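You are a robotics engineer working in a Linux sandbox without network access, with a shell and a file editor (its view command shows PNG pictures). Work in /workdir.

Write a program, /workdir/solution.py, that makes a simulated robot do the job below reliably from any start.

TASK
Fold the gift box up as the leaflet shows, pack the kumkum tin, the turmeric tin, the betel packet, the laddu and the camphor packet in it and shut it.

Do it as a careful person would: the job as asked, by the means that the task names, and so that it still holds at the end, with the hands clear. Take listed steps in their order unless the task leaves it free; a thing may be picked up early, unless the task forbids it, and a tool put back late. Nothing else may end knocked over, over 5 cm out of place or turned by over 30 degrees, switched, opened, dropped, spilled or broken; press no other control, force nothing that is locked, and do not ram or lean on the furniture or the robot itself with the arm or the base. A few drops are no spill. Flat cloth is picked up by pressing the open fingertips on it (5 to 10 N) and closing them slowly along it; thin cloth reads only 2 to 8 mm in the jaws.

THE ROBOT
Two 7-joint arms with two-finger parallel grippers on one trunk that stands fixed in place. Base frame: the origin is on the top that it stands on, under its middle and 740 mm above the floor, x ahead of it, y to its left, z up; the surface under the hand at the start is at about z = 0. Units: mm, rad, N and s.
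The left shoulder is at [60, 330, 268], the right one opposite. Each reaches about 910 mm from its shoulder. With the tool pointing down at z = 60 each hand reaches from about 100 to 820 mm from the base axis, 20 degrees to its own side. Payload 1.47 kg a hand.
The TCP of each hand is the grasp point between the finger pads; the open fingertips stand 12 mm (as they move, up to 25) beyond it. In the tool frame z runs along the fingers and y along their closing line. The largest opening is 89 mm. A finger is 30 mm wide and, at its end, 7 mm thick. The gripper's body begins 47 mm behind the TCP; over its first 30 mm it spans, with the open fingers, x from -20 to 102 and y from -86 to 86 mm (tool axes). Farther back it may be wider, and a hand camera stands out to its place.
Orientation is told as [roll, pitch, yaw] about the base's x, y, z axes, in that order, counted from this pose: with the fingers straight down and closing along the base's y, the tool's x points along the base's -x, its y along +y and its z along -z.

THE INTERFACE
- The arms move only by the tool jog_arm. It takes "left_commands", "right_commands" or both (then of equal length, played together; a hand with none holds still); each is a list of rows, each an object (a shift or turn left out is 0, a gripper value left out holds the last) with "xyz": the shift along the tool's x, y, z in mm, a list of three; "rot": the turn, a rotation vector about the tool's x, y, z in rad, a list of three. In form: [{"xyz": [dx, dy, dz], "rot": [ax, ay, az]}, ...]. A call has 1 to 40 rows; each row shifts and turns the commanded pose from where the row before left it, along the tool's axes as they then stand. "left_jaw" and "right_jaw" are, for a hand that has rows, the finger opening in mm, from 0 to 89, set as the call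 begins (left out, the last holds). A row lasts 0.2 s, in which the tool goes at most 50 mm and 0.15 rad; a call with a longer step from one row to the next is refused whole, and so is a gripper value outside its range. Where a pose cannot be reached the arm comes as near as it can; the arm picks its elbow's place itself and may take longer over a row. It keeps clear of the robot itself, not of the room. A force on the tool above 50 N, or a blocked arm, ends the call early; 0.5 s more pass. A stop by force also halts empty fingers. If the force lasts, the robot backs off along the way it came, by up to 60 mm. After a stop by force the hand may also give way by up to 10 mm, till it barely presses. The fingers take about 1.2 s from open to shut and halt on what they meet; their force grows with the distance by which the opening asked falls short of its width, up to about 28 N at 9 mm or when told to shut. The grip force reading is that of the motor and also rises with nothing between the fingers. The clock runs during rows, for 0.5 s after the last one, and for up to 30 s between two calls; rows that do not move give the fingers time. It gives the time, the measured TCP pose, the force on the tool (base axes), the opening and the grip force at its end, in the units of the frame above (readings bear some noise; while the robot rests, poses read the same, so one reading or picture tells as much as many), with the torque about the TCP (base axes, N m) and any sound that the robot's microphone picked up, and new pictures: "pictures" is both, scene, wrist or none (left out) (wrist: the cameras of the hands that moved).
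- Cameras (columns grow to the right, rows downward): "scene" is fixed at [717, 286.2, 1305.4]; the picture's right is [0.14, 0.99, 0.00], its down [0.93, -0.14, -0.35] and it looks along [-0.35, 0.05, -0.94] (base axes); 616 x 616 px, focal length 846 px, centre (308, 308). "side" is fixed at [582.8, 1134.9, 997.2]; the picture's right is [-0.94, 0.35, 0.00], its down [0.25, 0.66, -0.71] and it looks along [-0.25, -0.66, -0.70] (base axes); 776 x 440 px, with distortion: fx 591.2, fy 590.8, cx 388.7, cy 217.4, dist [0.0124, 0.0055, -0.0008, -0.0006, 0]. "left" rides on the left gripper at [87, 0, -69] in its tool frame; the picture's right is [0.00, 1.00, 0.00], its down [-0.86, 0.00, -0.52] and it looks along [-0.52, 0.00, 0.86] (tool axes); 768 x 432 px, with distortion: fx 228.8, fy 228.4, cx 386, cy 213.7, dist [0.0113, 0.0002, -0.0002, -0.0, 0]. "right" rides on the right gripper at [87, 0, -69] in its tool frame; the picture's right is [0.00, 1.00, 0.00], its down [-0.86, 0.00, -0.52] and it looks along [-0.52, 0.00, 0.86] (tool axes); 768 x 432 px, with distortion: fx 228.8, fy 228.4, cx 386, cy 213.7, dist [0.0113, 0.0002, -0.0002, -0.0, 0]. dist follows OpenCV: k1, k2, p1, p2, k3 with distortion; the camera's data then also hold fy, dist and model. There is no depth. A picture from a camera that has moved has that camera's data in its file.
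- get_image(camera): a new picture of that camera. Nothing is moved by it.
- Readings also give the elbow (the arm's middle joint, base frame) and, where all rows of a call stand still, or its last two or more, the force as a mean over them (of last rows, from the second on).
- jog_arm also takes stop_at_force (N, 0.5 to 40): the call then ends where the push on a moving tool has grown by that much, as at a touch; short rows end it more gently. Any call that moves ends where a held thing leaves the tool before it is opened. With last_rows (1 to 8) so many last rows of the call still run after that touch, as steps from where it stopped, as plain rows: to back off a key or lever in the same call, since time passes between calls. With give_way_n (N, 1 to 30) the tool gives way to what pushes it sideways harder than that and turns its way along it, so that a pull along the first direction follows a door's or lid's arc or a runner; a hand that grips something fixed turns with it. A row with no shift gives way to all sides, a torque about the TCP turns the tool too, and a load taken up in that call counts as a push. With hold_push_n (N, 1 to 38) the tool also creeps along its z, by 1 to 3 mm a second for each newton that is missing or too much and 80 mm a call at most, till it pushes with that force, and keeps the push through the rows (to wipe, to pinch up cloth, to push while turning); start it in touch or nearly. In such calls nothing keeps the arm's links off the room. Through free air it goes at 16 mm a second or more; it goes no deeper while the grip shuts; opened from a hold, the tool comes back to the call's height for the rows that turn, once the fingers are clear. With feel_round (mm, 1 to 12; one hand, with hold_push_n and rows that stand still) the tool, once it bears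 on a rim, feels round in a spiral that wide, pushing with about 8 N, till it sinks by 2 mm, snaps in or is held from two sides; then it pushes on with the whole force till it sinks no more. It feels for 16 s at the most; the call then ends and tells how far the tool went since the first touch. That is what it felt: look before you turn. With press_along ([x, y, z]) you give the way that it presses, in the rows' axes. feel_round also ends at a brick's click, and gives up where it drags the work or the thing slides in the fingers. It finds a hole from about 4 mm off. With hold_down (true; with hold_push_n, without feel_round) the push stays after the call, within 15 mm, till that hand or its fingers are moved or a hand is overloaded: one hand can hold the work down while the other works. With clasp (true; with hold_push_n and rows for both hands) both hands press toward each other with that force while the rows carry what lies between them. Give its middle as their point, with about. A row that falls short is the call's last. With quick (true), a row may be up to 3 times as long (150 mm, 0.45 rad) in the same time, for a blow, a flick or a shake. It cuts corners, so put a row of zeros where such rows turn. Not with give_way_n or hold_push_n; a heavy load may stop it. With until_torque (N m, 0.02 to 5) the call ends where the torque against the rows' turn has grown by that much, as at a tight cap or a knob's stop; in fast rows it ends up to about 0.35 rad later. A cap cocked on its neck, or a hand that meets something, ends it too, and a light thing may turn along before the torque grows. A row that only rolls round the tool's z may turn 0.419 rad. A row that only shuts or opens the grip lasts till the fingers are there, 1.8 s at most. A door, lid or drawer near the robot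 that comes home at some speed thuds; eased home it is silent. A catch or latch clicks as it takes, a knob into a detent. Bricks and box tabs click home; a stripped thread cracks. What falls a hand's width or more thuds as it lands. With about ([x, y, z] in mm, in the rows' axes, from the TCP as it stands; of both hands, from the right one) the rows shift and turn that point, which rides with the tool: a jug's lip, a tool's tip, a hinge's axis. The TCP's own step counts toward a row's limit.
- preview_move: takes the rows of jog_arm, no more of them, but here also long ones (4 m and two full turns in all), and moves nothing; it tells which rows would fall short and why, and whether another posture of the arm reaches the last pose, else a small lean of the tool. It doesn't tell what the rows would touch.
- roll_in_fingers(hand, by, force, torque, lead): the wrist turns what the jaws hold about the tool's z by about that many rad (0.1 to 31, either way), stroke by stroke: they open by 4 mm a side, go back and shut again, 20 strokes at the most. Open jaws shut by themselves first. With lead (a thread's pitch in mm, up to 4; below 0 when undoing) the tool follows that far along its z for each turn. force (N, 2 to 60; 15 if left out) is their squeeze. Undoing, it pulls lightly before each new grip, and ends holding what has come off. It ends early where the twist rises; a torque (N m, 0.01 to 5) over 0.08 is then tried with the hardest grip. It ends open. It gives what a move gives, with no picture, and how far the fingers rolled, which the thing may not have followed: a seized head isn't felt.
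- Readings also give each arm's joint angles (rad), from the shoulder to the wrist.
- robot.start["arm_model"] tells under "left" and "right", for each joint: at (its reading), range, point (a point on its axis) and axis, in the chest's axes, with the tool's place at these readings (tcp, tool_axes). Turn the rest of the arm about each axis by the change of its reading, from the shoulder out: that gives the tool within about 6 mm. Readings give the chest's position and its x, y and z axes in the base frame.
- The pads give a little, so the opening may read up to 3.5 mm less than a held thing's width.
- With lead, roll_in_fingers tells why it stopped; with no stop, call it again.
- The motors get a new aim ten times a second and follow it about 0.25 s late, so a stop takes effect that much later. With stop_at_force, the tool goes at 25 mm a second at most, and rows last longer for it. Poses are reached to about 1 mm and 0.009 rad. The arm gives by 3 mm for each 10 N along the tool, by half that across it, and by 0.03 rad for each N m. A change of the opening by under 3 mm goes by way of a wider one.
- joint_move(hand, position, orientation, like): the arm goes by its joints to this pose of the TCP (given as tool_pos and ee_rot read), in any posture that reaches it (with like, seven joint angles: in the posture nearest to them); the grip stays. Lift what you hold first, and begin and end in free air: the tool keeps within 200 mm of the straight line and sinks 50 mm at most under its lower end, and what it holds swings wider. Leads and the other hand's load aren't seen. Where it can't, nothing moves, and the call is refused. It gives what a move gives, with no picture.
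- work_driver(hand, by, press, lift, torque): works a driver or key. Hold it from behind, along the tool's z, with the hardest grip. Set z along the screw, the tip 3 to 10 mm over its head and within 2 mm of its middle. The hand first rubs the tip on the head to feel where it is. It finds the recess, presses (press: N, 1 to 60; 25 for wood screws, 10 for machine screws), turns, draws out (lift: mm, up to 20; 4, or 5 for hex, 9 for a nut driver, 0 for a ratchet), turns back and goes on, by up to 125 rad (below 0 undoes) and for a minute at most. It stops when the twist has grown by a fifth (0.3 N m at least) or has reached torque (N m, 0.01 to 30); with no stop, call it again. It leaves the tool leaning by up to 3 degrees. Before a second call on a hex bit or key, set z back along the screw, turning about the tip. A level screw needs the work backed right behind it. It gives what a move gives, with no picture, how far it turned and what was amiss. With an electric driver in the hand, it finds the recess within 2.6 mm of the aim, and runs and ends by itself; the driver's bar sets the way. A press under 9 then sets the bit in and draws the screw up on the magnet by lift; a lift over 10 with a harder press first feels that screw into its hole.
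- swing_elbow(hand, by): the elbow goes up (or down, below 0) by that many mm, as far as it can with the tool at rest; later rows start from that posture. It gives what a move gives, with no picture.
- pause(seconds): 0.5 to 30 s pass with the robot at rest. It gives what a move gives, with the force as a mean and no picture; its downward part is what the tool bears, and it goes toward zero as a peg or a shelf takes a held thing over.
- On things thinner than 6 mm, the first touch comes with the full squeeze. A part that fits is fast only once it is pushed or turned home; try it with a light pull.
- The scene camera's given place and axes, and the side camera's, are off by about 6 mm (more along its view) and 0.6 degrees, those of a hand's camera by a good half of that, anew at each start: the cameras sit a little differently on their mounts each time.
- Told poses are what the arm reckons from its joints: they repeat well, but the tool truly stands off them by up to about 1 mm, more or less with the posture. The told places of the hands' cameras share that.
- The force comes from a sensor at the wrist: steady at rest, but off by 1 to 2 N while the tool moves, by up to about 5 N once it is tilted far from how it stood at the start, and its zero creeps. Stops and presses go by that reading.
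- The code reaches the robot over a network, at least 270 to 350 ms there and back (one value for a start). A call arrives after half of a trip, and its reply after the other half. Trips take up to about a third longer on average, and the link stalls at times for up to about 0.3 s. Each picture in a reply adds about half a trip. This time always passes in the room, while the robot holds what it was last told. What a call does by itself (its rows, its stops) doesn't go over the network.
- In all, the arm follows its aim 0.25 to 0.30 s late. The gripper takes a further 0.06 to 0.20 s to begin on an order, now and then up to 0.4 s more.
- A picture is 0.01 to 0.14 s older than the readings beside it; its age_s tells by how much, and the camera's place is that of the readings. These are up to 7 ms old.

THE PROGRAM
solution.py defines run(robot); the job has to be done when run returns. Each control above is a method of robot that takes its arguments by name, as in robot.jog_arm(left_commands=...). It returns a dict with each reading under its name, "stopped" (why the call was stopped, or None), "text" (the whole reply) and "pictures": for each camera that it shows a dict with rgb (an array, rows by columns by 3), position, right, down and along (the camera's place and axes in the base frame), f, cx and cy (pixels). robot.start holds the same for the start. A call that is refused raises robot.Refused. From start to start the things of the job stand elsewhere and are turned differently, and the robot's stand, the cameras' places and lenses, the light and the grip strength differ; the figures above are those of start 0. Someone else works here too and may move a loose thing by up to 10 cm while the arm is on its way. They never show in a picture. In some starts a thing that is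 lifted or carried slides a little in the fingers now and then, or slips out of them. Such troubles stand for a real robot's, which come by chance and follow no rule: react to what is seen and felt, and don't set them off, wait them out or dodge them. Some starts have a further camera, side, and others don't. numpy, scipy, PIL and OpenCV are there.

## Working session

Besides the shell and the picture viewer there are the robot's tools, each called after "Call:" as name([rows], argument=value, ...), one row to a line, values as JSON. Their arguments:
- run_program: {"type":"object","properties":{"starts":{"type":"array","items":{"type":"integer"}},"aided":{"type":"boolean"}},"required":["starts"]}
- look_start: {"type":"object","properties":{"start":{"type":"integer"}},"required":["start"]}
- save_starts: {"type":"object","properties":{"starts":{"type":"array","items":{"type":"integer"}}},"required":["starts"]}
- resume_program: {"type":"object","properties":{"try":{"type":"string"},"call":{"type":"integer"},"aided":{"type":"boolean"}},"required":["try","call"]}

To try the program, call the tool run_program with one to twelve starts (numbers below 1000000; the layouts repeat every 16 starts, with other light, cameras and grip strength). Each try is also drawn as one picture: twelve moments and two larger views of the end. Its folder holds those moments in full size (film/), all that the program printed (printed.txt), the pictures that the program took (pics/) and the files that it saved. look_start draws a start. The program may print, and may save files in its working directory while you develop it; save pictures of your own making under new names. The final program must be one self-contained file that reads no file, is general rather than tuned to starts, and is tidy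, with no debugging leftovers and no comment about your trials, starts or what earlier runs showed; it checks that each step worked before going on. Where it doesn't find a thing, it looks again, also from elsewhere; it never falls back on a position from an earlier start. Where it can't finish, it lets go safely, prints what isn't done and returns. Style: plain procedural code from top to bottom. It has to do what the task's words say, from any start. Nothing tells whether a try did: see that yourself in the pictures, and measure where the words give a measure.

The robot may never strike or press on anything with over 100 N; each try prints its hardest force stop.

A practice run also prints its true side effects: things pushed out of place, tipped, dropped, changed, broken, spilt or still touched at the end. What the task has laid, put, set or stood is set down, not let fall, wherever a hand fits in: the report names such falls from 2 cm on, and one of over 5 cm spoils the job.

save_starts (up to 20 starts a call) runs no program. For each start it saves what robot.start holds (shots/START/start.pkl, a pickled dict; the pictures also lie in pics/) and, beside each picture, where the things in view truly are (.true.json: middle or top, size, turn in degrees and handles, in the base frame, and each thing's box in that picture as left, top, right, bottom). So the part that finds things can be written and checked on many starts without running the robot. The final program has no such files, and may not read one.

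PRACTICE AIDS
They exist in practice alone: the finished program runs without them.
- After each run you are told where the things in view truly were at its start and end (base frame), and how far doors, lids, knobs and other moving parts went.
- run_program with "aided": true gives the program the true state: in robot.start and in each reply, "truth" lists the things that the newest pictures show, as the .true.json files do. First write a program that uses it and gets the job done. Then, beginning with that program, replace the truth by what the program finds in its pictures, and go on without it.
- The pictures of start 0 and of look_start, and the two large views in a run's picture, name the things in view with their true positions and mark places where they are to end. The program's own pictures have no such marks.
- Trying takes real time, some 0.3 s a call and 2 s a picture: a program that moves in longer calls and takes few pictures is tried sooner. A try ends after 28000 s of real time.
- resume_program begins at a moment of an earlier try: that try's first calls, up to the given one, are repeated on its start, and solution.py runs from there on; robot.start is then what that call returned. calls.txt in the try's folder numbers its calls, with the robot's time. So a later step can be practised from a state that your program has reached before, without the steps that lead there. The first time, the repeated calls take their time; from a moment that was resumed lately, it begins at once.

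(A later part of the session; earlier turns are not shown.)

```bash
cd /workdir; ls; wc -l src/* dev/*.py /tmp/*.py; cat src/a_base.py
```

```text
dev
pics
runs
shots
solution.py
src
start0
   148 src/a_base.py
   229 src/b_vision.py
   100 src/c_arm.py
    44 src/d_plan.py
    24 dev/common.py
    22 dev/e1.py
    23 dev/e10.py
    19 dev/e11.py
    31 dev/e12.py
    20 dev/e13.py
    29 dev/e14.py
    32 dev/e15.py
    24 dev/e16.py
    14 dev/e17.py
     7 dev/e18.py
     6 dev/e19.py
    27 dev/e2.py
     4 dev/e20.py
    19 dev/e21.py
     5 dev/e22.py
    12 dev/e23.py
    13 dev/e24.py
    13 dev/e25.py
     6 dev/e26.py
     9 dev/e27.py
     5 dev/e28.py
    16 dev/e29.py
    21 dev/e3.py
     8 dev/e30.py
    16 dev/e31.py
     9 dev/e32.py
    10 dev/e33.py
     9 dev/e34.py
    18 dev/e35.py
    12 dev/e36.py
    15 dev/e37.py
    11 dev/e38.py
    17 dev/e39.py
    21 dev/e4.py
    22 dev/e40.py
    22 dev/e41.py
    16 dev/e42.py
    18 dev/e43.py
    18 dev/e44.py
    52 dev/e45.py
     4 dev/e46.py
    36 dev/e47.py
    15 dev/e48.py
    22 dev/e49.py
    22 dev/e5.py
    19 dev/e50.py
     8 dev/e51.py
    25 dev/e52.py
    13 dev/e53.py
    20 dev/e6.py
    24 dev/e7.py
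    23 dev/e8.py
    24 dev/e9.py
    65 dev/kin.py
   110 dev/lib0.py
   283 dev/lib1.py
    33 dev/lib2.py
    10 dev/mont.py
    12 /tmp/c.py
    15 /tmp/t1.py
    30 /tmp/t2.py
    19 /tmp/t3.py
    19 /tmp/t4.py
    13 /tmp/t5.py
    42 /tmp/ways.py
  2122 total
"""Folds the mailer gift box, packs the five gifts into it and shuts it.

Lengths are in mm and angles in degrees. Poses are 4 x 4 matrices. The box frame has its origin
under the middle of the box floor, with y toward the lid and z up.
"""
from types import SimpleNamespace

import cv2
import numpy as np
from scipy.sparse import coo_matrix
from scipy.sparse.csgraph import dijkstra
from scipy.spatial.transform import Rotation

HANDS = ("left", "right")
OTHER = {"left": "right", "right": "left"}
X, Y, Z = np.eye(3)

job = SimpleNamespace()  # the robot, its readings and all that has been seen so far


class Stuck(Exception):
    """A step could not be done."""


# ---------------------------------------------------------------- geometry

def sin(angle):
    return np.sin(np.radians(angle))


def cos(angle):
    return np.cos(np.radians(angle))


def wrap(angle):
    return (angle + 180) % 360 - 180


def unit(vector):
    return vector / (np.linalg.norm(vector, axis=-1, keepdims=True) + 1e-9)


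def dot(a, b):
    return (a * b).sum(-1)


def heading(vector):
    return np.degrees(np.arctan2(vector[..., 1], vector[..., 0]))


def shift(vector):
    pose = np.eye(4)
    pose[:3, 3] = vector
    return pose


def turn(axis, angle, point=(0, 0, 0)):
    """The motion that turns by angle about the line through point along axis."""
    pose = np.eye(4)
    pose[:3, :3] = Rotation.from_rotvec(np.radians(angle) * unit(np.array(axis, float))).as_matrix()
    pose[:3, 3] = point - pose[:3, :3] @ point
    return pose


def placed(spots):
    """The poses of things that stand on the table at (x, y, yaw)."""
    spots = np.asarray(spots, float)
    poses = np.tile(np.eye(4), spots.shape[:-1] + (1, 1))
    poses[..., 0, 0] = poses[..., 1, 1] = cos(spots[..., 2])
    poses[..., 1, 0] = sin(spots[..., 2])
    poses[..., 0, 1] = -poses[..., 1, 0]
    poses[..., :2, 3] = spots[..., :2]
    return poses


def carried(poses, points):
    """Points (n x 3) of a thing's own frame, taken to each of its poses."""
    return np.asarray(points, float) @ np.swapaxes(poses[..., :3, :3], -1, -2) + poses[..., None, :3, 3]


def lattice(*ranges):
    return np.stack(np.meshgrid(*ranges, indexing="ij"), -1).reshape(-1, len(ranges)).astype(float)


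def rectangle(x0, x1, y0, y1):
    return [(x0, y0), (x1, y0), (x1, y1), (x0, y1)]


def mirrored(half):
    """The outline that a right half makes with its mirror image."""
    return list(half) + [(-x, y) for x, y in half[::-1]]


def rim(outline, spacing, z=0):
    """Points along an outline, and the direction of the outline at each."""
    corners = np.array([(x, y, z) for x, y in outline], float)
    points, directions = [], []
    for a, b in zip(corners, np.roll(corners, -1, 0)):
        count = int(np.linalg.norm(b - a) / spacing + 0.5)
        points += [a + (b - a) * (k + 0.5) / count for k in range(count)]
        directions += [unit(b - a)] * count
    return np.array(points), np.array(directions)


# ---------------------------------------------------------------- the things

SIDE_X, WALL_Y, WALL_H, CARD = 101.6, 64.0, 51.4, 3.0
LID_Y, FLAP_Y, END_Y, WING_X = 115.0, 233.0, 275.0, 97.0

# Each panel of the blank: its parent, a point of its hinge, the way it points from there, its outline.
PANELS = {
    "floor": (None, None, None, rectangle(-SIDE_X, SIDE_X, -WALL_Y, WALL_Y)),
    "front": ("floor", (0, -WALL_Y), (0, -1), rectangle(-100, 100, -115, -WALL_Y)),
    "top": ("front", (0, -115), (0, -1), rectangle(-99, 99, -122, -115)),
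    "inner": ("top", (0, -122), (0, -1), rectangle(-97, 97, -171, -122)),
    "back": ("floor", (0, WALL_Y), (0, 1), rectangle(-100, 100, WALL_Y, LID_Y)),
    "lid": ("back", (0, LID_Y), (0, 1), rectangle(-WING_X, WING_X, LID_Y, FLAP_Y)),
    "flap": ("lid", (0, FLAP_Y), (0, 1), mirrored([(91, FLAP_Y), (81, END_Y)])),
}
for s in (1, -1):
    PANELS["side", s] = ("floor", (s * SIDE_X, 0), (s, 0), rectangle(s * SIDE_X, s * 153, -61, 61))
    PANELS["wing", s] = ("lid", (s * WING_X, 0), (s, 0), [(s * x, y) for x, y in (
        (WING_X, 118), (115, 128), (130, 146), (140, 170), (140, 209), (WING_X, 226))])
    for t in (1, -1):
        PANELS["ear", s, t] = (("side", s), (0, t * 61), (0, t), [(s * x, t * y) for x, y in (
            (104, 61), (151, 61), (151, 100), (143, 118), (104, 118))])
HINGES = list(PANELS)[1:]
RIMS = {name: rim(panel[3], 10, CARD / 2) for name, panel in PANELS.items()}

BOARD = rectangle(-80, 80, -120, 120)
BOARD_TOP = 9.0
LEAFLET_WIDTH, LEAFLET_DEPTH, LEAFLET_HEIGHT, LEAFLET_TILT = 420.0, 193.0, 265.0, 30.0


def panel_poses(folds):
    """Where each panel is in the box frame when the hinges stand at these angles."""
    poses = {"floor": np.eye(4)}
    for name in HINGES:
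        parent, (x, y), (dx, dy), _ = PANELS[name]
        poses[name] = poses[parent] @ turn((dy, -dx, 0), folds[name], (x, y, CARD / 2))
    return poses


def panel_corners(folds):
    return [carried(pose, [(x, y, CARD / 2) for x, y in PANELS[name][3]])
            for name, pose in panel_poses(folds).items()]
```

```bash
cd /workdir; cat src/b_vision.py
```

```text
# ---------------------------------------------------------------- pictures

CAMERAS = ("scene", "left", "right")
MOUNT_SPREAD = np.repeat([5.0, 0.5, 3.0, 0.3, 3.0, 0.3], 3)  # each camera's shift and turn on its mount


def prepared(name, picture):
    """Adds the colour measures that do not depend on brightness to a picture."""
    rgb = cv2.GaussianBlur(picture["rgb"].astype(np.float32), (0, 0), 0.7) + 6
    red, green = np.log(rgb[..., 0] / rgb[..., 1]), np.log(rgb[..., 1] / rgb[..., 2])
    return dict(picture, name=name, red=red, green=green, yellow=green - np.abs(red), light=rgb.max(2))


def take(name):
    return prepared(name, job.robot.get_image(camera=name)["pictures"][name])


def camera(picture, mounts=None):
    """The place and the axes of a picture's camera, corrected for how it sits on its mount."""
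    at = 6 * CAMERAS.index(picture["name"])
    mount = (job.mounts if mounts is None else mounts)[at:at + 6]
    axes = np.stack([picture["right"], picture["down"], picture["along"]], 1)
    return picture["position"] + axes @ mount[:3], axes @ Rotation.from_rotvec(np.radians(mount[3:])).as_matrix()


def project(picture, points, mounts=None):
    position, axes = camera(picture, mounts)
    local = (points - position) @ axes
    flat = local[..., :2] / np.maximum(local[..., 2:], 5)
    flat = flat * lens(picture, flat)
    return flat * (picture["f"], picture.get("fy", picture["f"])) + (picture["cx"], picture["cy"])


def lens(picture, flat):
    k1, k2 = picture.get("dist", (0, 0))[:2]
    square = np.minimum(dot(flat, flat), 4)[..., None]
    return 1 + k1 * square + k2 * square ** 2


def unproject(picture, pixels, z):
    """The points at height z that these pixels show."""
    position, axes = camera(picture)
    flat = (np.asarray(pixels, float) - (picture["cx"], picture["cy"])) / (picture["f"], picture.get("fy", picture["f"]))
    flat = flat / lens(picture, flat / lens(picture, flat))
    rays = flat @ axes[:, :2].T + axes[:, 2]
    return position + rays * ((z - position[2]) / np.minimum(rays[..., 2], -1e-3))[..., None]


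def sample(image, pixels, outside=0.0):
    """The image's values at an n x m x 2 array of pixels."""
    parts = [cv2.remap(image, np.clip(part, -9, 9999).astype(np.float32), None, cv2.INTER_LINEAR, borderValue=outside)
             for part in np.array_split(pixels, len(pixels) // 30000 + 1)]
    return np.concatenate(parts)


def blobs(mask, least):
    """The middles of a mask's patches, largest first."""
    _, _, stats, middles = cv2.connectedComponentsWithStats(mask.astype(np.uint8))
    areas = stats[1:, cv2.CC_STAT_AREA]
    return middles[1:][[k for k in np.argsort(-areas) if areas[k] >= least]]


def match(pictures, images, points, weights, spots, steps):
    """Of the spots (x, y, yaw), refined by steps, the one where weighted points best meet the images."""
    for step in (None, *steps):
        if step is not None:
            spots = (spots[np.argsort(-score)[:4], None] + lattice(*[range(-2, 3)] * 3) * step).reshape(-1, 3)
        world = carried(placed(spots), points)
        score = sum(sample(image, project(picture, world)) @ weights for picture, image in zip(pictures, images))
    return spots[score.argmax()], score.max()


def balanced(inside, outside):
    """Points that should and should not show a colour, weighted so that a full match scores 1."""
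    weights = [1 / len(inside)] * len(inside) + [-1 / len(outside)] * len(outside)
    return np.concatenate([inside, outside]), np.array(weights)


# ---------------------------------------------------------------- finding the box

def search_box(pictures, folds):
    """A rough spot of the box, searched about the largest yellow patches."""
    images = [(picture["yellow"] > 0.55).astype(np.float32) for picture in pictures]
    corners = panel_corners(folds)
    inside = np.concatenate([0.8 * panel + 0.2 * panel.mean(0) for panel in corners] + [[panel.mean(0) for panel in corners]])
    shadow = np.zeros((700, 700), np.uint8)
    for panel in corners:
        cv2.fillPoly(shadow, [np.int32(panel[:, :2] + 350)], 1)
    border = cv2.findContours(cv2.dilate(shadow, np.ones((33, 33))), cv2.RETR_EXTERNAL, cv2.CHAIN_APPROX_NONE)[0][0]
    outside = np.pad(border[::28, 0] - 350.0, ((0, 0), (0, 1)))
    middles = np.concatenate([unproject(picture, blobs(image, 1000)[:2], 20) for picture, image in zip(pictures, images)])
    if len(middles) == 0:
        return None
    spots = (middles[:, None] * (1, 1, 0) + lattice(range(-140, 141, 20), range(-140, 141, 20), range(0, 360, 10)))
    spots = np.unique(np.round(spots.reshape(-1, 3) / (20, 20, 10)), axis=0) * (20, 20, 10)
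    return match(pictures, images, *balanced(inside, outside), spots, [(7, 7, 3), (2, 2, 1)])[0]


def box_rims(state):
    """The rims of all panels in the base frame: points, points 1 mm along, and points on the card's face."""
    poses = panel_poses(dict(zip(HINGES, state[3:])))
    rims = [[carried(poses[name], points + offset) for offset in (0, along, Z * CARD / 2)]
            for name, (points, along) in RIMS.items()]
    return carried(placed(state[:3]), np.concatenate(rims, 1))


def box_edges(picture, state, mounts, reach):
    """Follows the box's expected silhouette and finds the yellow edge within reach pixels of it.

    Gives the rim points found, their outward normals, where along these they belong, and how many were sought.
    """
    pixels, ahead, face = project(picture, box_rims(state), mounts)
    normals = unit(ahead - pixels)[:, ::-1] * (1, -1)
    covered = np.zeros(picture["yellow"].shape, np.float32)
    for panel in panel_corners(dict(zip(HINGES, state[3:]))):
        outline = project(picture, carried(placed(state[:3]), panel), mounts)
        cv2.fillPoly(covered, [np.int32(np.clip(outline, -9999, 9999) * 8)], 1, shift=3)
    beside = sample(covered, pixels[:, None] + normals[:, None] * [[-7], [-3], [3], [7]], 0.5)
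    outward = np.sign(beside[:, :2].sum(1) - beside[:, 2:].sum(1))
    sought = np.flatnonzero(np.abs(beside[:, :2].sum(1) - beside[:, 2:].sum(1)) > 1.9)
    if len(sought) == 0:
        return sought, np.zeros((0, 2)), np.zeros(0), 0
    normals = (normals * outward[:, None])[sought]
    thickness = np.abs(dot((face - pixels)[sought], normals))
    steps = np.arange(-reach - 3, reach + 4)
    lines = pixels[sought, None] + normals[:, None] * (thickness[:, None] + steps)[..., None]
    yellow = np.clip(sample(picture["yellow"], lines), 0.1, 0.8)
    drop = yellow[:, :-6] + yellow[:, 1:-5] - yellow[:, 5:-1] - yellow[:, 6:]
    best = (drop - 0.01 * np.abs(steps[3:-3])).argmax(1)
    window = np.take_along_axis(yellow, best[:, None] + np.arange(7), 1)
    inner, outer = window[:, 0], window[:, 6]
    edge = steps[best] + ((window[:, 1:6] - outer[:, None]).sum(1) / np.maximum(inner - outer, 0.1)) + 0.5
    lit = np.take_along_axis(sample(picture["light"], lines), best[:, None] + 6, 1)[:, 0] > 32
    found = (inner > 0.55) & (inner - outer > 0.3) & lit
    goals = dot(pixels[sought], normals) + edge
    return sought[found], normals[found], goals[found], len(sought)


def fit_box(pictures, spot, folds):
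    """Fits the box's spot, its hinge angles and the cameras' mounts to the yellow edges in the pictures."""
    expected = np.concatenate([spot, [folds[name] for name in HINGES], job.mounts])
    spread = np.array([40, 40, 20] + [8 if folds[name] > 5 else 1 for name in HINGES])
    size = len(spread)
    prior = np.zeros((len(expected),) * 2)
    prior[:size, :size] = np.diag(spread ** -2.0)
    prior[size:, size:] = job.mount_weight
    values = expected.copy()
    for reach in (14, 14, 9, 6, 4, 3, 3):
        edges = [box_edges(picture, values[:size], values[size:], reach) for picture in pictures]

        def misses(trial):
            points = box_rims(trial[:size])[0]
            return np.concatenate([dot(project(picture, points[index], trial[size:]), normals) - goals
                                   for picture, (index, normals, goals, _) in zip(pictures, edges)])

        miss = misses(values)
        slopes = np.stack([(misses(values + step) - miss) / 0.05 for step in 0.05 * np.eye(len(values))], 1)
        change = np.zeros(len(values))
        for _ in range(4):
            trust = 1 / (1 + ((miss + slopes @ change) / (0.25 * reach)) ** 2) ** 2 / (0.7 * reach) ** 2
            weight = slopes.T @ (slopes * trust[:, None]) + prior
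            change = np.linalg.solve(weight, prior @ (expected - values) - slopes.T @ (trust * miss))
        values += change
    doubt = np.linalg.inv(weight)
    hits = np.sum(np.abs(miss + slopes @ change) < 1.2)
    return SimpleNamespace(
        spot=values[:3], folds=dict(zip(HINGES, values[3:size])), mounts=values[size:],
        mount_weight=np.linalg.inv(doubt[size:, size:]), doubt=np.sqrt(np.diag(doubt))[:size],
        hits=hits, share=hits / max(sum(edge[3] for edge in edges), 1))


# ---------------------------------------------------------------- finding the leaflet and the board

def on_leaflet(cells):
    """Points of the leaning sheet, given across it and up it from its foot, in the leaflet's frame."""
    return np.array([(u, t * sin(LEAFLET_TILT) - 90, t * cos(LEAFLET_TILT) + 4) for u, t in cells])


def find_leaflet(pictures):
    """The leaflet's spot, by its two rows of four yellow drawings above a row of two."""
    drawings = [(u, t) for u in (-153, -51, 51, 153) for t in (130, 214)] + [(-102, 45), (102, 45)]
    inside = on_leaflet([(u + du, t + dt) for u, t in drawings for du, dt in ((-20, -6), (20, 6), (0, 14), (0, -14))])
    outside = on_leaflet([(u, t) for u in (-204, -102, 0, 102, 204) for t in (90, 130, 172, 214, 256)]
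                         + [(u, t) for u in (-153, -51, 51, 153) for t in (90, 172, 270)]
                         + [(u, 45) for u in (-185, -20, 20, 185)])
    images = [np.clip((picture["yellow"] - 0.15) / 0.25, 0, 1) for picture in pictures]
    spots = []
    for picture in pictures:
        middles = blobs((picture["yellow"] > 0.33) & (picture["light"] > 40), 150)[:14]
        for drawing in on_leaflet(drawings):
            for yaw in range(0, 360, 5):
                spots.append((unproject(picture, middles, drawing[2]) - carried(turn(Z, yaw), [drawing])) * (1, 1, 0) + Z * yaw)
    spots = np.concatenate(spots)
    if len(spots) == 0:
        return None, 0
    return match(pictures, images, *balanced(inside, outside), spots, [(6, 6, 2), (2, 2, 1)])


def purple(picture):
    return (picture["green"] < -0.15) & (picture["red"] > 0.08) & (picture["red"] < 0.55)


def find_board(pictures):
    images = [purple(picture).astype(np.float32) for picture in pictures]
    middles = np.concatenate([unproject(picture, blobs(image, 300)[:1], BOARD_TOP) for picture, image in zip(pictures, images)])
    if len(middles) == 0:
        return None, 0
    spots = middles[:, None] * (1, 1, 0) + lattice(range(-80, 81, 16), range(-80, 81, 16), range(0, 180, 10))
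    inside = np.concatenate([rim(rectangle(-80 + k, 80 - k, -120 + k, 120 - k), 20, BOARD_TOP)[0] for k in (6, 30)])
    outside = rim(rectangle(-88, 88, -128, 128), 20, BOARD_TOP)[0]
    return match(pictures, images, *balanced(inside, outside), spots.reshape(-1, 3), [(5, 5, 3), (2, 2, 1)])


def find_room_bearing(picture, leaflet):
    """The direction of the table's edges and the walls: that of the long straight lines, near the leaflet's own."""
    cells = lattice(range(-700, 701, 4), range(-1000, 301, 4), [0]).reshape(351, -1, 3)
    plain = cv2.erode(np.uint8((picture["yellow"] < 0.33) & ~purple(picture)), np.ones((9, 9)))
    sheet = on_leaflet(rectangle(-230, 230, -20, 320))
    cv2.fillPoly(plain, [np.int32(np.clip(project(picture, carried(placed(leaflet), sheet)), -9999, 9999))], 0)
    scores = {}
    for yaw in leaflet[2] + np.arange(-15, 16):
        pixels = project(picture, carried(placed([*leaflet[:2], yaw]), cells))
        shade = np.log(sample(picture["light"], pixels, 1.0))
        valid = cv2.erode(sample(np.float32(plain), pixels), np.ones((5, 5))) > 0.99
        lines = [(np.clip(np.gradient(shade, axis=axis), -0.04, 0.04) * valid).sum(1 - axis) for axis in (0, 1)]
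        scores[yaw] = sum((np.diff(line) ** 2).sum() for line in lines)
    return max(scores, key=scores.get)
```

```bash
cd /workdir; cat src/c_arm.py src/d_plan.py; cat /tmp/ways.py /tmp/t3.py
```

```text
# ---------------------------------------------------------------- the arms and the room

BASE = {"left": np.array([60.0, 330.0, 0.0]), "right": np.array([60.0, -330.0, 0.0])}
SIGN = {"left": 1, "right": -1}
SHOULDER_Z, UPPER_ARM, FOREARM, WRIST_OFFSET, HAND_LENGTH = 268.0, 297.7, 351.2, 76.0, 247.0
UPPER_ARM_BEND, FOREARM_BEND = 10.16, 12.75

# Balls that cover a hand (tool frame) and then its arm, from the wrist to the shoulder.
HAND_BALLS = np.array([(0, 0, 8), (0, 42, -55), (0, -42, -55), (82, 0, -72), (0, 0, -110), (0, 0, -180), (0, 0, -247)])
RADII = np.array([16, 32, 32, 25, 46, 46, 50, 48, 48, 58, 56, 66])


def fingertip(opening):
    """How far the fingertips stand beyond the TCP; they swing out as the jaws shut."""
    return np.sqrt(55 ** 2 - (opening / 2 - 8.9) ** 2) - 29.8


def aim(tip, facing, opening=0, lean=0, toward=(0, 0)):
    """The TCP's pose with the fingertips about tip, the camera on the facing side, the hand leaning toward a side."""
    along = unit(-cos(lean) * Z - sin(lean) * unit(np.array([*toward, 0.0])))
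    facing = np.array([*facing, 0.0])
    facing = unit(facing - along * (facing @ along))
    pose = shift(tip - fingertip(opening) * along)
    pose[:3, :3] = np.stack([facing, np.cross(along, facing), along], 1)
    return pose


def posture(hand, poses):
    """The elbow-up joint angles for TCP poses, the wrist's distance from the shoulder, and the arm's balls."""
    facing, along = poses[..., :3, 0], poses[..., :3, 2]
    shoulder = BASE[hand] + SHOULDER_Z * Z
    knuckle = poses[..., :3, 3] - HAND_LENGTH * along - shoulder
    offset = roll_axis = unit(knuckle * (1, 1, 0))
    for _ in range(5):
        offset = unit(offset + unit(roll_axis - dot(roll_axis, along)[..., None] * along))
        wrist = knuckle - WRIST_OFFSET * offset
        outward, span = unit(wrist * (1, 1, 0)), np.linalg.norm(wrist, axis=-1)
        rise = np.arcsin(wrist[..., 2] / span)
        upper = np.degrees(rise + np.arccos(np.clip((UPPER_ARM ** 2 + span ** 2 - FOREARM ** 2) / (2 * UPPER_ARM * span), -1, 1)))
        fore = np.degrees(rise - np.arccos(np.clip((FOREARM ** 2 + span ** 2 - UPPER_ARM ** 2) / (2 * FOREARM * span), -1, 1)))
        roll_axis = outward * cos(fore - FOREARM_BEND)[..., None] + Z * sin(fore - FOREARM_BEND)[..., None]

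    def angle(a, b, axis):
        return np.degrees(np.arctan2(dot(np.cross(a, b), axis), dot(a, b)))

    lift = 90 - upper - UPPER_ARM_BEND
    joints = np.stack([
        -SIGN[hand] * heading(outward), lift, 0 * lift, 90 - fore + FOREARM_BEND - lift,
        SIGN[hand] * angle(np.cross(Z, outward), np.cross(offset, along), -roll_axis),
        np.degrees(np.arctan2(dot(roll_axis, offset), dot(roll_axis, along))),
        SIGN[hand] * angle(offset, facing, -along)], -1)
    elbow = UPPER_ARM * (outward * cos(upper)[..., None] + Z * sin(upper)[..., None])
    arm = shoulder + np.stack([wrist, wrist - 170 * roll_axis, elbow, elbow / 2, 0 * elbow], -2)
    return joints, span, np.concatenate([carried(poses, HAND_BALLS), arm], -2)


def map_room(leaflet, bearing, board, box):
    """Notes the obstacles, where the table surely is, and where walls may be.

    The table spans all that stands on it. Walls may run behind the leaflet and along the table's ends,
    but only some way beyond the robot and the things of the job.
    """
    job.leaflet, job.board = placed(leaflet), placed(board)
    sheet = rim(rectangle(-LEAFLET_WIDTH / 2, LEAFLET_WIDTH / 2, -LEAFLET_DEPTH / 2, LEAFLET_DEPTH / 2), 25)[0]
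    job.leaflet_rim, job.board_rim = carried(job.leaflet, sheet), carried(job.board, rim(BOARD, 25)[0])
    blank = carried(placed(box), rim(rectangle(-90, 90, -140, 240), 25)[0])
    bearings = bearing + np.array([0, 90, 180, 270])
    job.room_axes = np.stack([cos(bearings), sin(bearings), 0 * bearings])
    extents = [(np.array(points) @ job.room_axes).max(0) for points in (job.leaflet_rim, job.board_rim, blank, list(BASE.values()))]
    job.table = np.max(np.array(extents) + [[0], [0], [0], [30]], 0)
    job.walls = np.max(np.array(extents) + [[40] * 4, [200] * 4, [200] * 4, [230, 185, 230, 2000]], 0)


def on_table(points):
    """How far inside the table the outermost of the points lies."""
    return (job.table - points @ job.room_axes).min((-1, -2))


def leeway(hand, poses):
    """The least room, in mm, that the arm has at each pose: to the limits of its joints and to fixed things."""
    joints, span, balls = posture(hand, poses)
    limits = [640 - span, span - 125, 3 * (172 - np.abs(joints[..., 6])), 3 * (160 - np.abs(joints[..., 4])),
              3 * (joints[..., 5] + 10), 3 * (165 - joints[..., 5]), 3 * (150 - np.abs(joints[..., 0]))]
    own = np.linalg.norm(balls[..., :6, :2] - BASE[hand][:2], axis=-1) - RADII[:6] - 72
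    other = np.linalg.norm(balls[..., :2] - BASE[OTHER[hand]][:2], axis=-1) - 75
    pole = np.linalg.norm(balls[..., :2], axis=-1) - 62
    u, v, z = np.moveaxis((balls - job.leaflet[:3, 3]) @ job.leaflet[:3, :3], -1, 0)
    ahead = -(v + LEAFLET_DEPTH / 2) * cos(LEAFLET_TILT) + z * sin(LEAFLET_TILT)
    sheet = np.max([np.abs(u) - LEAFLET_WIDTH / 2, ahead, z - LEAFLET_HEIGHT], 0)
    walls = (job.walls - balls @ job.room_axes).min(-1)
    return np.min(limits + [own.min(-1), (np.min([other, pole, sheet, walls], 0) - RADII).min(-1)], 0)


def gap_between(balls, other_balls, skip=0):
    """The least gap between two arms; the first skip balls of the one are not held against those of the other."""
    gaps = np.linalg.norm(balls[..., :, None, :] - other_balls[..., None, :, :], axis=-1) - RADII[:, None] - RADII
    gaps[..., :skip, :skip] = np.inf
    return gaps.min((-1, -2))


# ---------------------------------------------------------------- where the box can be worked on

GRID = (np.arange(60, 800, 15.0), np.arange(-795, 800, 15.0), np.arange(-180, 180, 7.5))


def footprint(folds):
    """Distances from the box's outline as seen from above, in 2 mm cells about its middle."""
    mask = np.zeros((500, 500), np.uint8)
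    for panel in panel_corners(folds):
        cv2.fillPoly(mask, [np.int32(panel[:, :2] / 2 + 250.5)], 1)
    return 2 * (cv2.distanceTransform(1 - mask, cv2.DIST_L2, 5) - cv2.distanceTransform(mask, cv2.DIST_L2, 5))


def box_gaps(spots, shape):
    """At each spot, the box's gap to the tall things about it and its gap to the board."""
    poses = placed(spots)

    def gaps(points):
        local = (points[:, :2] - poses[:, None, :2, 3]) @ poses[:, :2, :2]
        return sample(shape, local / 2 + 250, 300.0)

    robot = gaps(np.array([*BASE.values(), (0, 0, 0)])) - (65, 65, 55)
    return np.minimum(robot.min(1), gaps(job.leaflet_rim).min(1)), gaps(job.board_rim).min(1)


def way(poses, rests=(), **choices):
    """One way to do a step: each hand's key poses (played together), and box points that need table under them."""
    return SimpleNamespace(poses={hand: np.array(keys) for hand, keys in poses.items()},
                           rests=[(x, y, 0) for x, y in [*rectangle(-70, 70, -55, 70), *rests]], **choices)


def way_leeway(choice, spots):
    boxes = placed(spots)
    least = on_table(carried(boxes, choice.rests)) + 30
    for keys in zip(*choice.poses.values()):
        live = np.flatnonzero(least > -30)
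        poses = {hand: boxes[live] @ key for hand, key in zip(choice.poses, keys)}
        rooms = [leeway(hand, pose) for hand, pose in poses.items()]
        if len(poses) == 2:
            rooms.append(gap_between(*[posture(hand, pose)[2] for hand, pose in poses.items()], skip=len(HAND_BALLS)))
        least[live] = np.min([least[live], *rooms], 0)
    return least


PM=(1,-1)
def side_ways(s):
    return [way({h:[aim((s*160,y,0),(0,v)),aim((s*110,y,110),(0,v)),aim((s*115,y,0),(0,v),80,15,(-s,0)),aim((s*120,y,40),(0,v),10,40,(-s,0)),aim((s*100,y,110),(0,v))]},rests=[(s*150,y)],hand=h,v=v,y=y) for h in HANDS for v in PM for y in (0,)]
def over_ways(s):
    return [way({h:[aim((s*101,0,110),(0,v)),aim((s*101,0,17),(0,v)),aim((s*88,0,12),(0,v),3,55,(-s,0))]},hand=h,v=v) for h in HANDS for v in PM]
def ear_ways(s,t):
    out=[]
    for h in HANDS:
        for v in PM:
            p=aim((s*101.6,t*97,27),(0,v)); out.append(way({h:[shift(Z*90)@p]+[turn(Z,s*t*a,(s*101.6,t*61,0))@p for a in (0,30,60,90,125,155)]},hand=h,v=v))
    return out
def pitch_ways():
    return [way({h:[aim((s*101.6,-38,110),(0,1))]+[turn(X,a,(0,-64,0))@aim((s*101.6,-38,14),(0,1)) for a in (0,25,50)]},rests=[(-60,-140),(60,-140)],hand=h,s=s) for h in HANDS for s in PM]
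def front_ways():
    out=[]
    for h in HANDS:
        for s in PM:
            work=[aim((s*60,-190,120),(s,0)),aim((s*60,-185,20),(s,0)),aim((s*60,-64,100),(s,0)),aim((s*60,-40,20),(s,0),0,12,(0,1)),aim((s*60,-45,25),(s,0),44,35,(0,-1))]
            for pt,cam in (((-s*35,35),(0,1)),((-s*55,22),(-s,0))): out.append(way({h:work,OTHER[h]:[aim((*pt,120),cam)]+[aim((*pt,3),cam)]*4},hand=h,s=s))
    return out
def back_pitch_ways():
    return [way({h:[aim((s*50,-60,110),(s,0))]+[turn(-X,a,(0,64,0))@aim((s*50,-60,20),(s,0)) for a in (0,28,55)]},rests=[(-60,200),(60,200)],hand=h,s=s) for h in HANDS for s in PM]
def lid_ways():
    out=[]
    for h in HANDS:
        for s in PM:
            fa,fb=aim((-s*50,-60,20),(-s,0)),aim((s*50,-60,20),(s,0)); ga,gb=aim((-s*58,64,157),(-s,0)),aim((s*58,64,157),(s,0))
            def wing(s,m): return [aim((s*145,95,122),(s,0),0,34,(0,-1)),aim((s*80,50,122),(s,0),0,34,(0,-1))] if m else [aim((s*138,95,122),(0,-1),0,19,(s*0.28,-0.17)),aim((s*75,45,122),(0,-1),0,19,(s*0.28,-0.17))]
            for m1,m2 in ((0,0),(0,1),(1,0),(1,1)):
              P=[(fa,aim((s*58,260,25),(s,0))),(fa,aim((s*58,260,120),(s,0))),(fa,aim((s*58,10,190),(s,0))),
               *[(p,gb) for p in wing(-s,m1)],(shift(Z*100)@ga,gb),
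               *[(ga,p) for p in wing(s,m2)],
               (aim((-s*58,215,70),(-s,0),0,48,(0,-1)),fb)]
              out.append(way({h:[p[0] for p in P],OTHER[h]:[p[1] for p in P]},hand=h,s=s))
    return out
def shut_ways():
    out=[]
    for h in HANDS:
        A_=aim((0,-80,35),(0,-1),0,22,(0,-1))
        P=[(A_,aim((0,220,95),(0,1),0,20,(0,1))),(A_,aim((0,220,200),(0,1),0,20,(0,1))),(A_,aim((0,75,105),(0,1),0,20,(0,1))),(aim((0,-65,70),(0,-1)),aim((0,32,75),(0,1),0,18,(0,1)))]
        out.append(way({h:[p[0] for p in P],OTHER[h]:[p[1] for p in P]},hand=h))
    return out
import sys,time,pickle
exec(''.join(open('src/%s.py'%n).read() for n in('a_base','b_vision','c_arm','d_plan'))+open('/tmp/ways.py').read())
np.set_printoptions(precision=0,suppress=True,linewidth=200)
M=pickle.load(open('dev/layouts.pkl','rb'))
flat=dict.fromkeys(HINGES,0.); up=dict(flat); up['side',1]=up['side',-1]=85
ears=dict(up,**{}); 
for s in PM:
    for t in PM: ears['ear',s,t]=85
tray=dict(ears); tray.update(front=90,top=90,inner=90); opened=dict(tray); opened.update(back=37,lid=8,flap=58); opened['wing',1]=opened['wing',-1]=95
G=lattice(*GRID)
for i in map(int,sys.argv[1:]):
    m=M[i]; map_room(m['leaflet'],m['bearing'],m['board'],m['box']); t=time.time()
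    b=m['box'][None]; print(i,'gaps',np.ravel(box_gaps(b,footprint(flat))),'in place',[np.array([way_leeway(w,b)[0] for w in side_ways(s)]) for s in PM])
    g=G[on_table(G[:,None])>30]; txt=''
    for name,folds,ways in (('over',up,over_ways(1)),('pitch',ears,pitch_ways()),('front',ears,front_ways()),('bp',tray,back_pitch_ways()),('lid',tray,lid_ways()),('shut',opened,shut_ways())):
        a,c=box_gaps(g,footprint(folds)); ok=np.minimum(a,c)>8; sp=g[ok]
        L=np.array([way_leeway(w,sp) for w in ways]); best=L.max(0); k=best.argmax()
        txt+=' | %s %.0f n%d %s'%(name,best[k],(best>15).sum(),sp[k] if name in('front','lid','shut') else '')
    print('    ',ok.sum(),txt,'t%.0f'%(time.time()-t))
```

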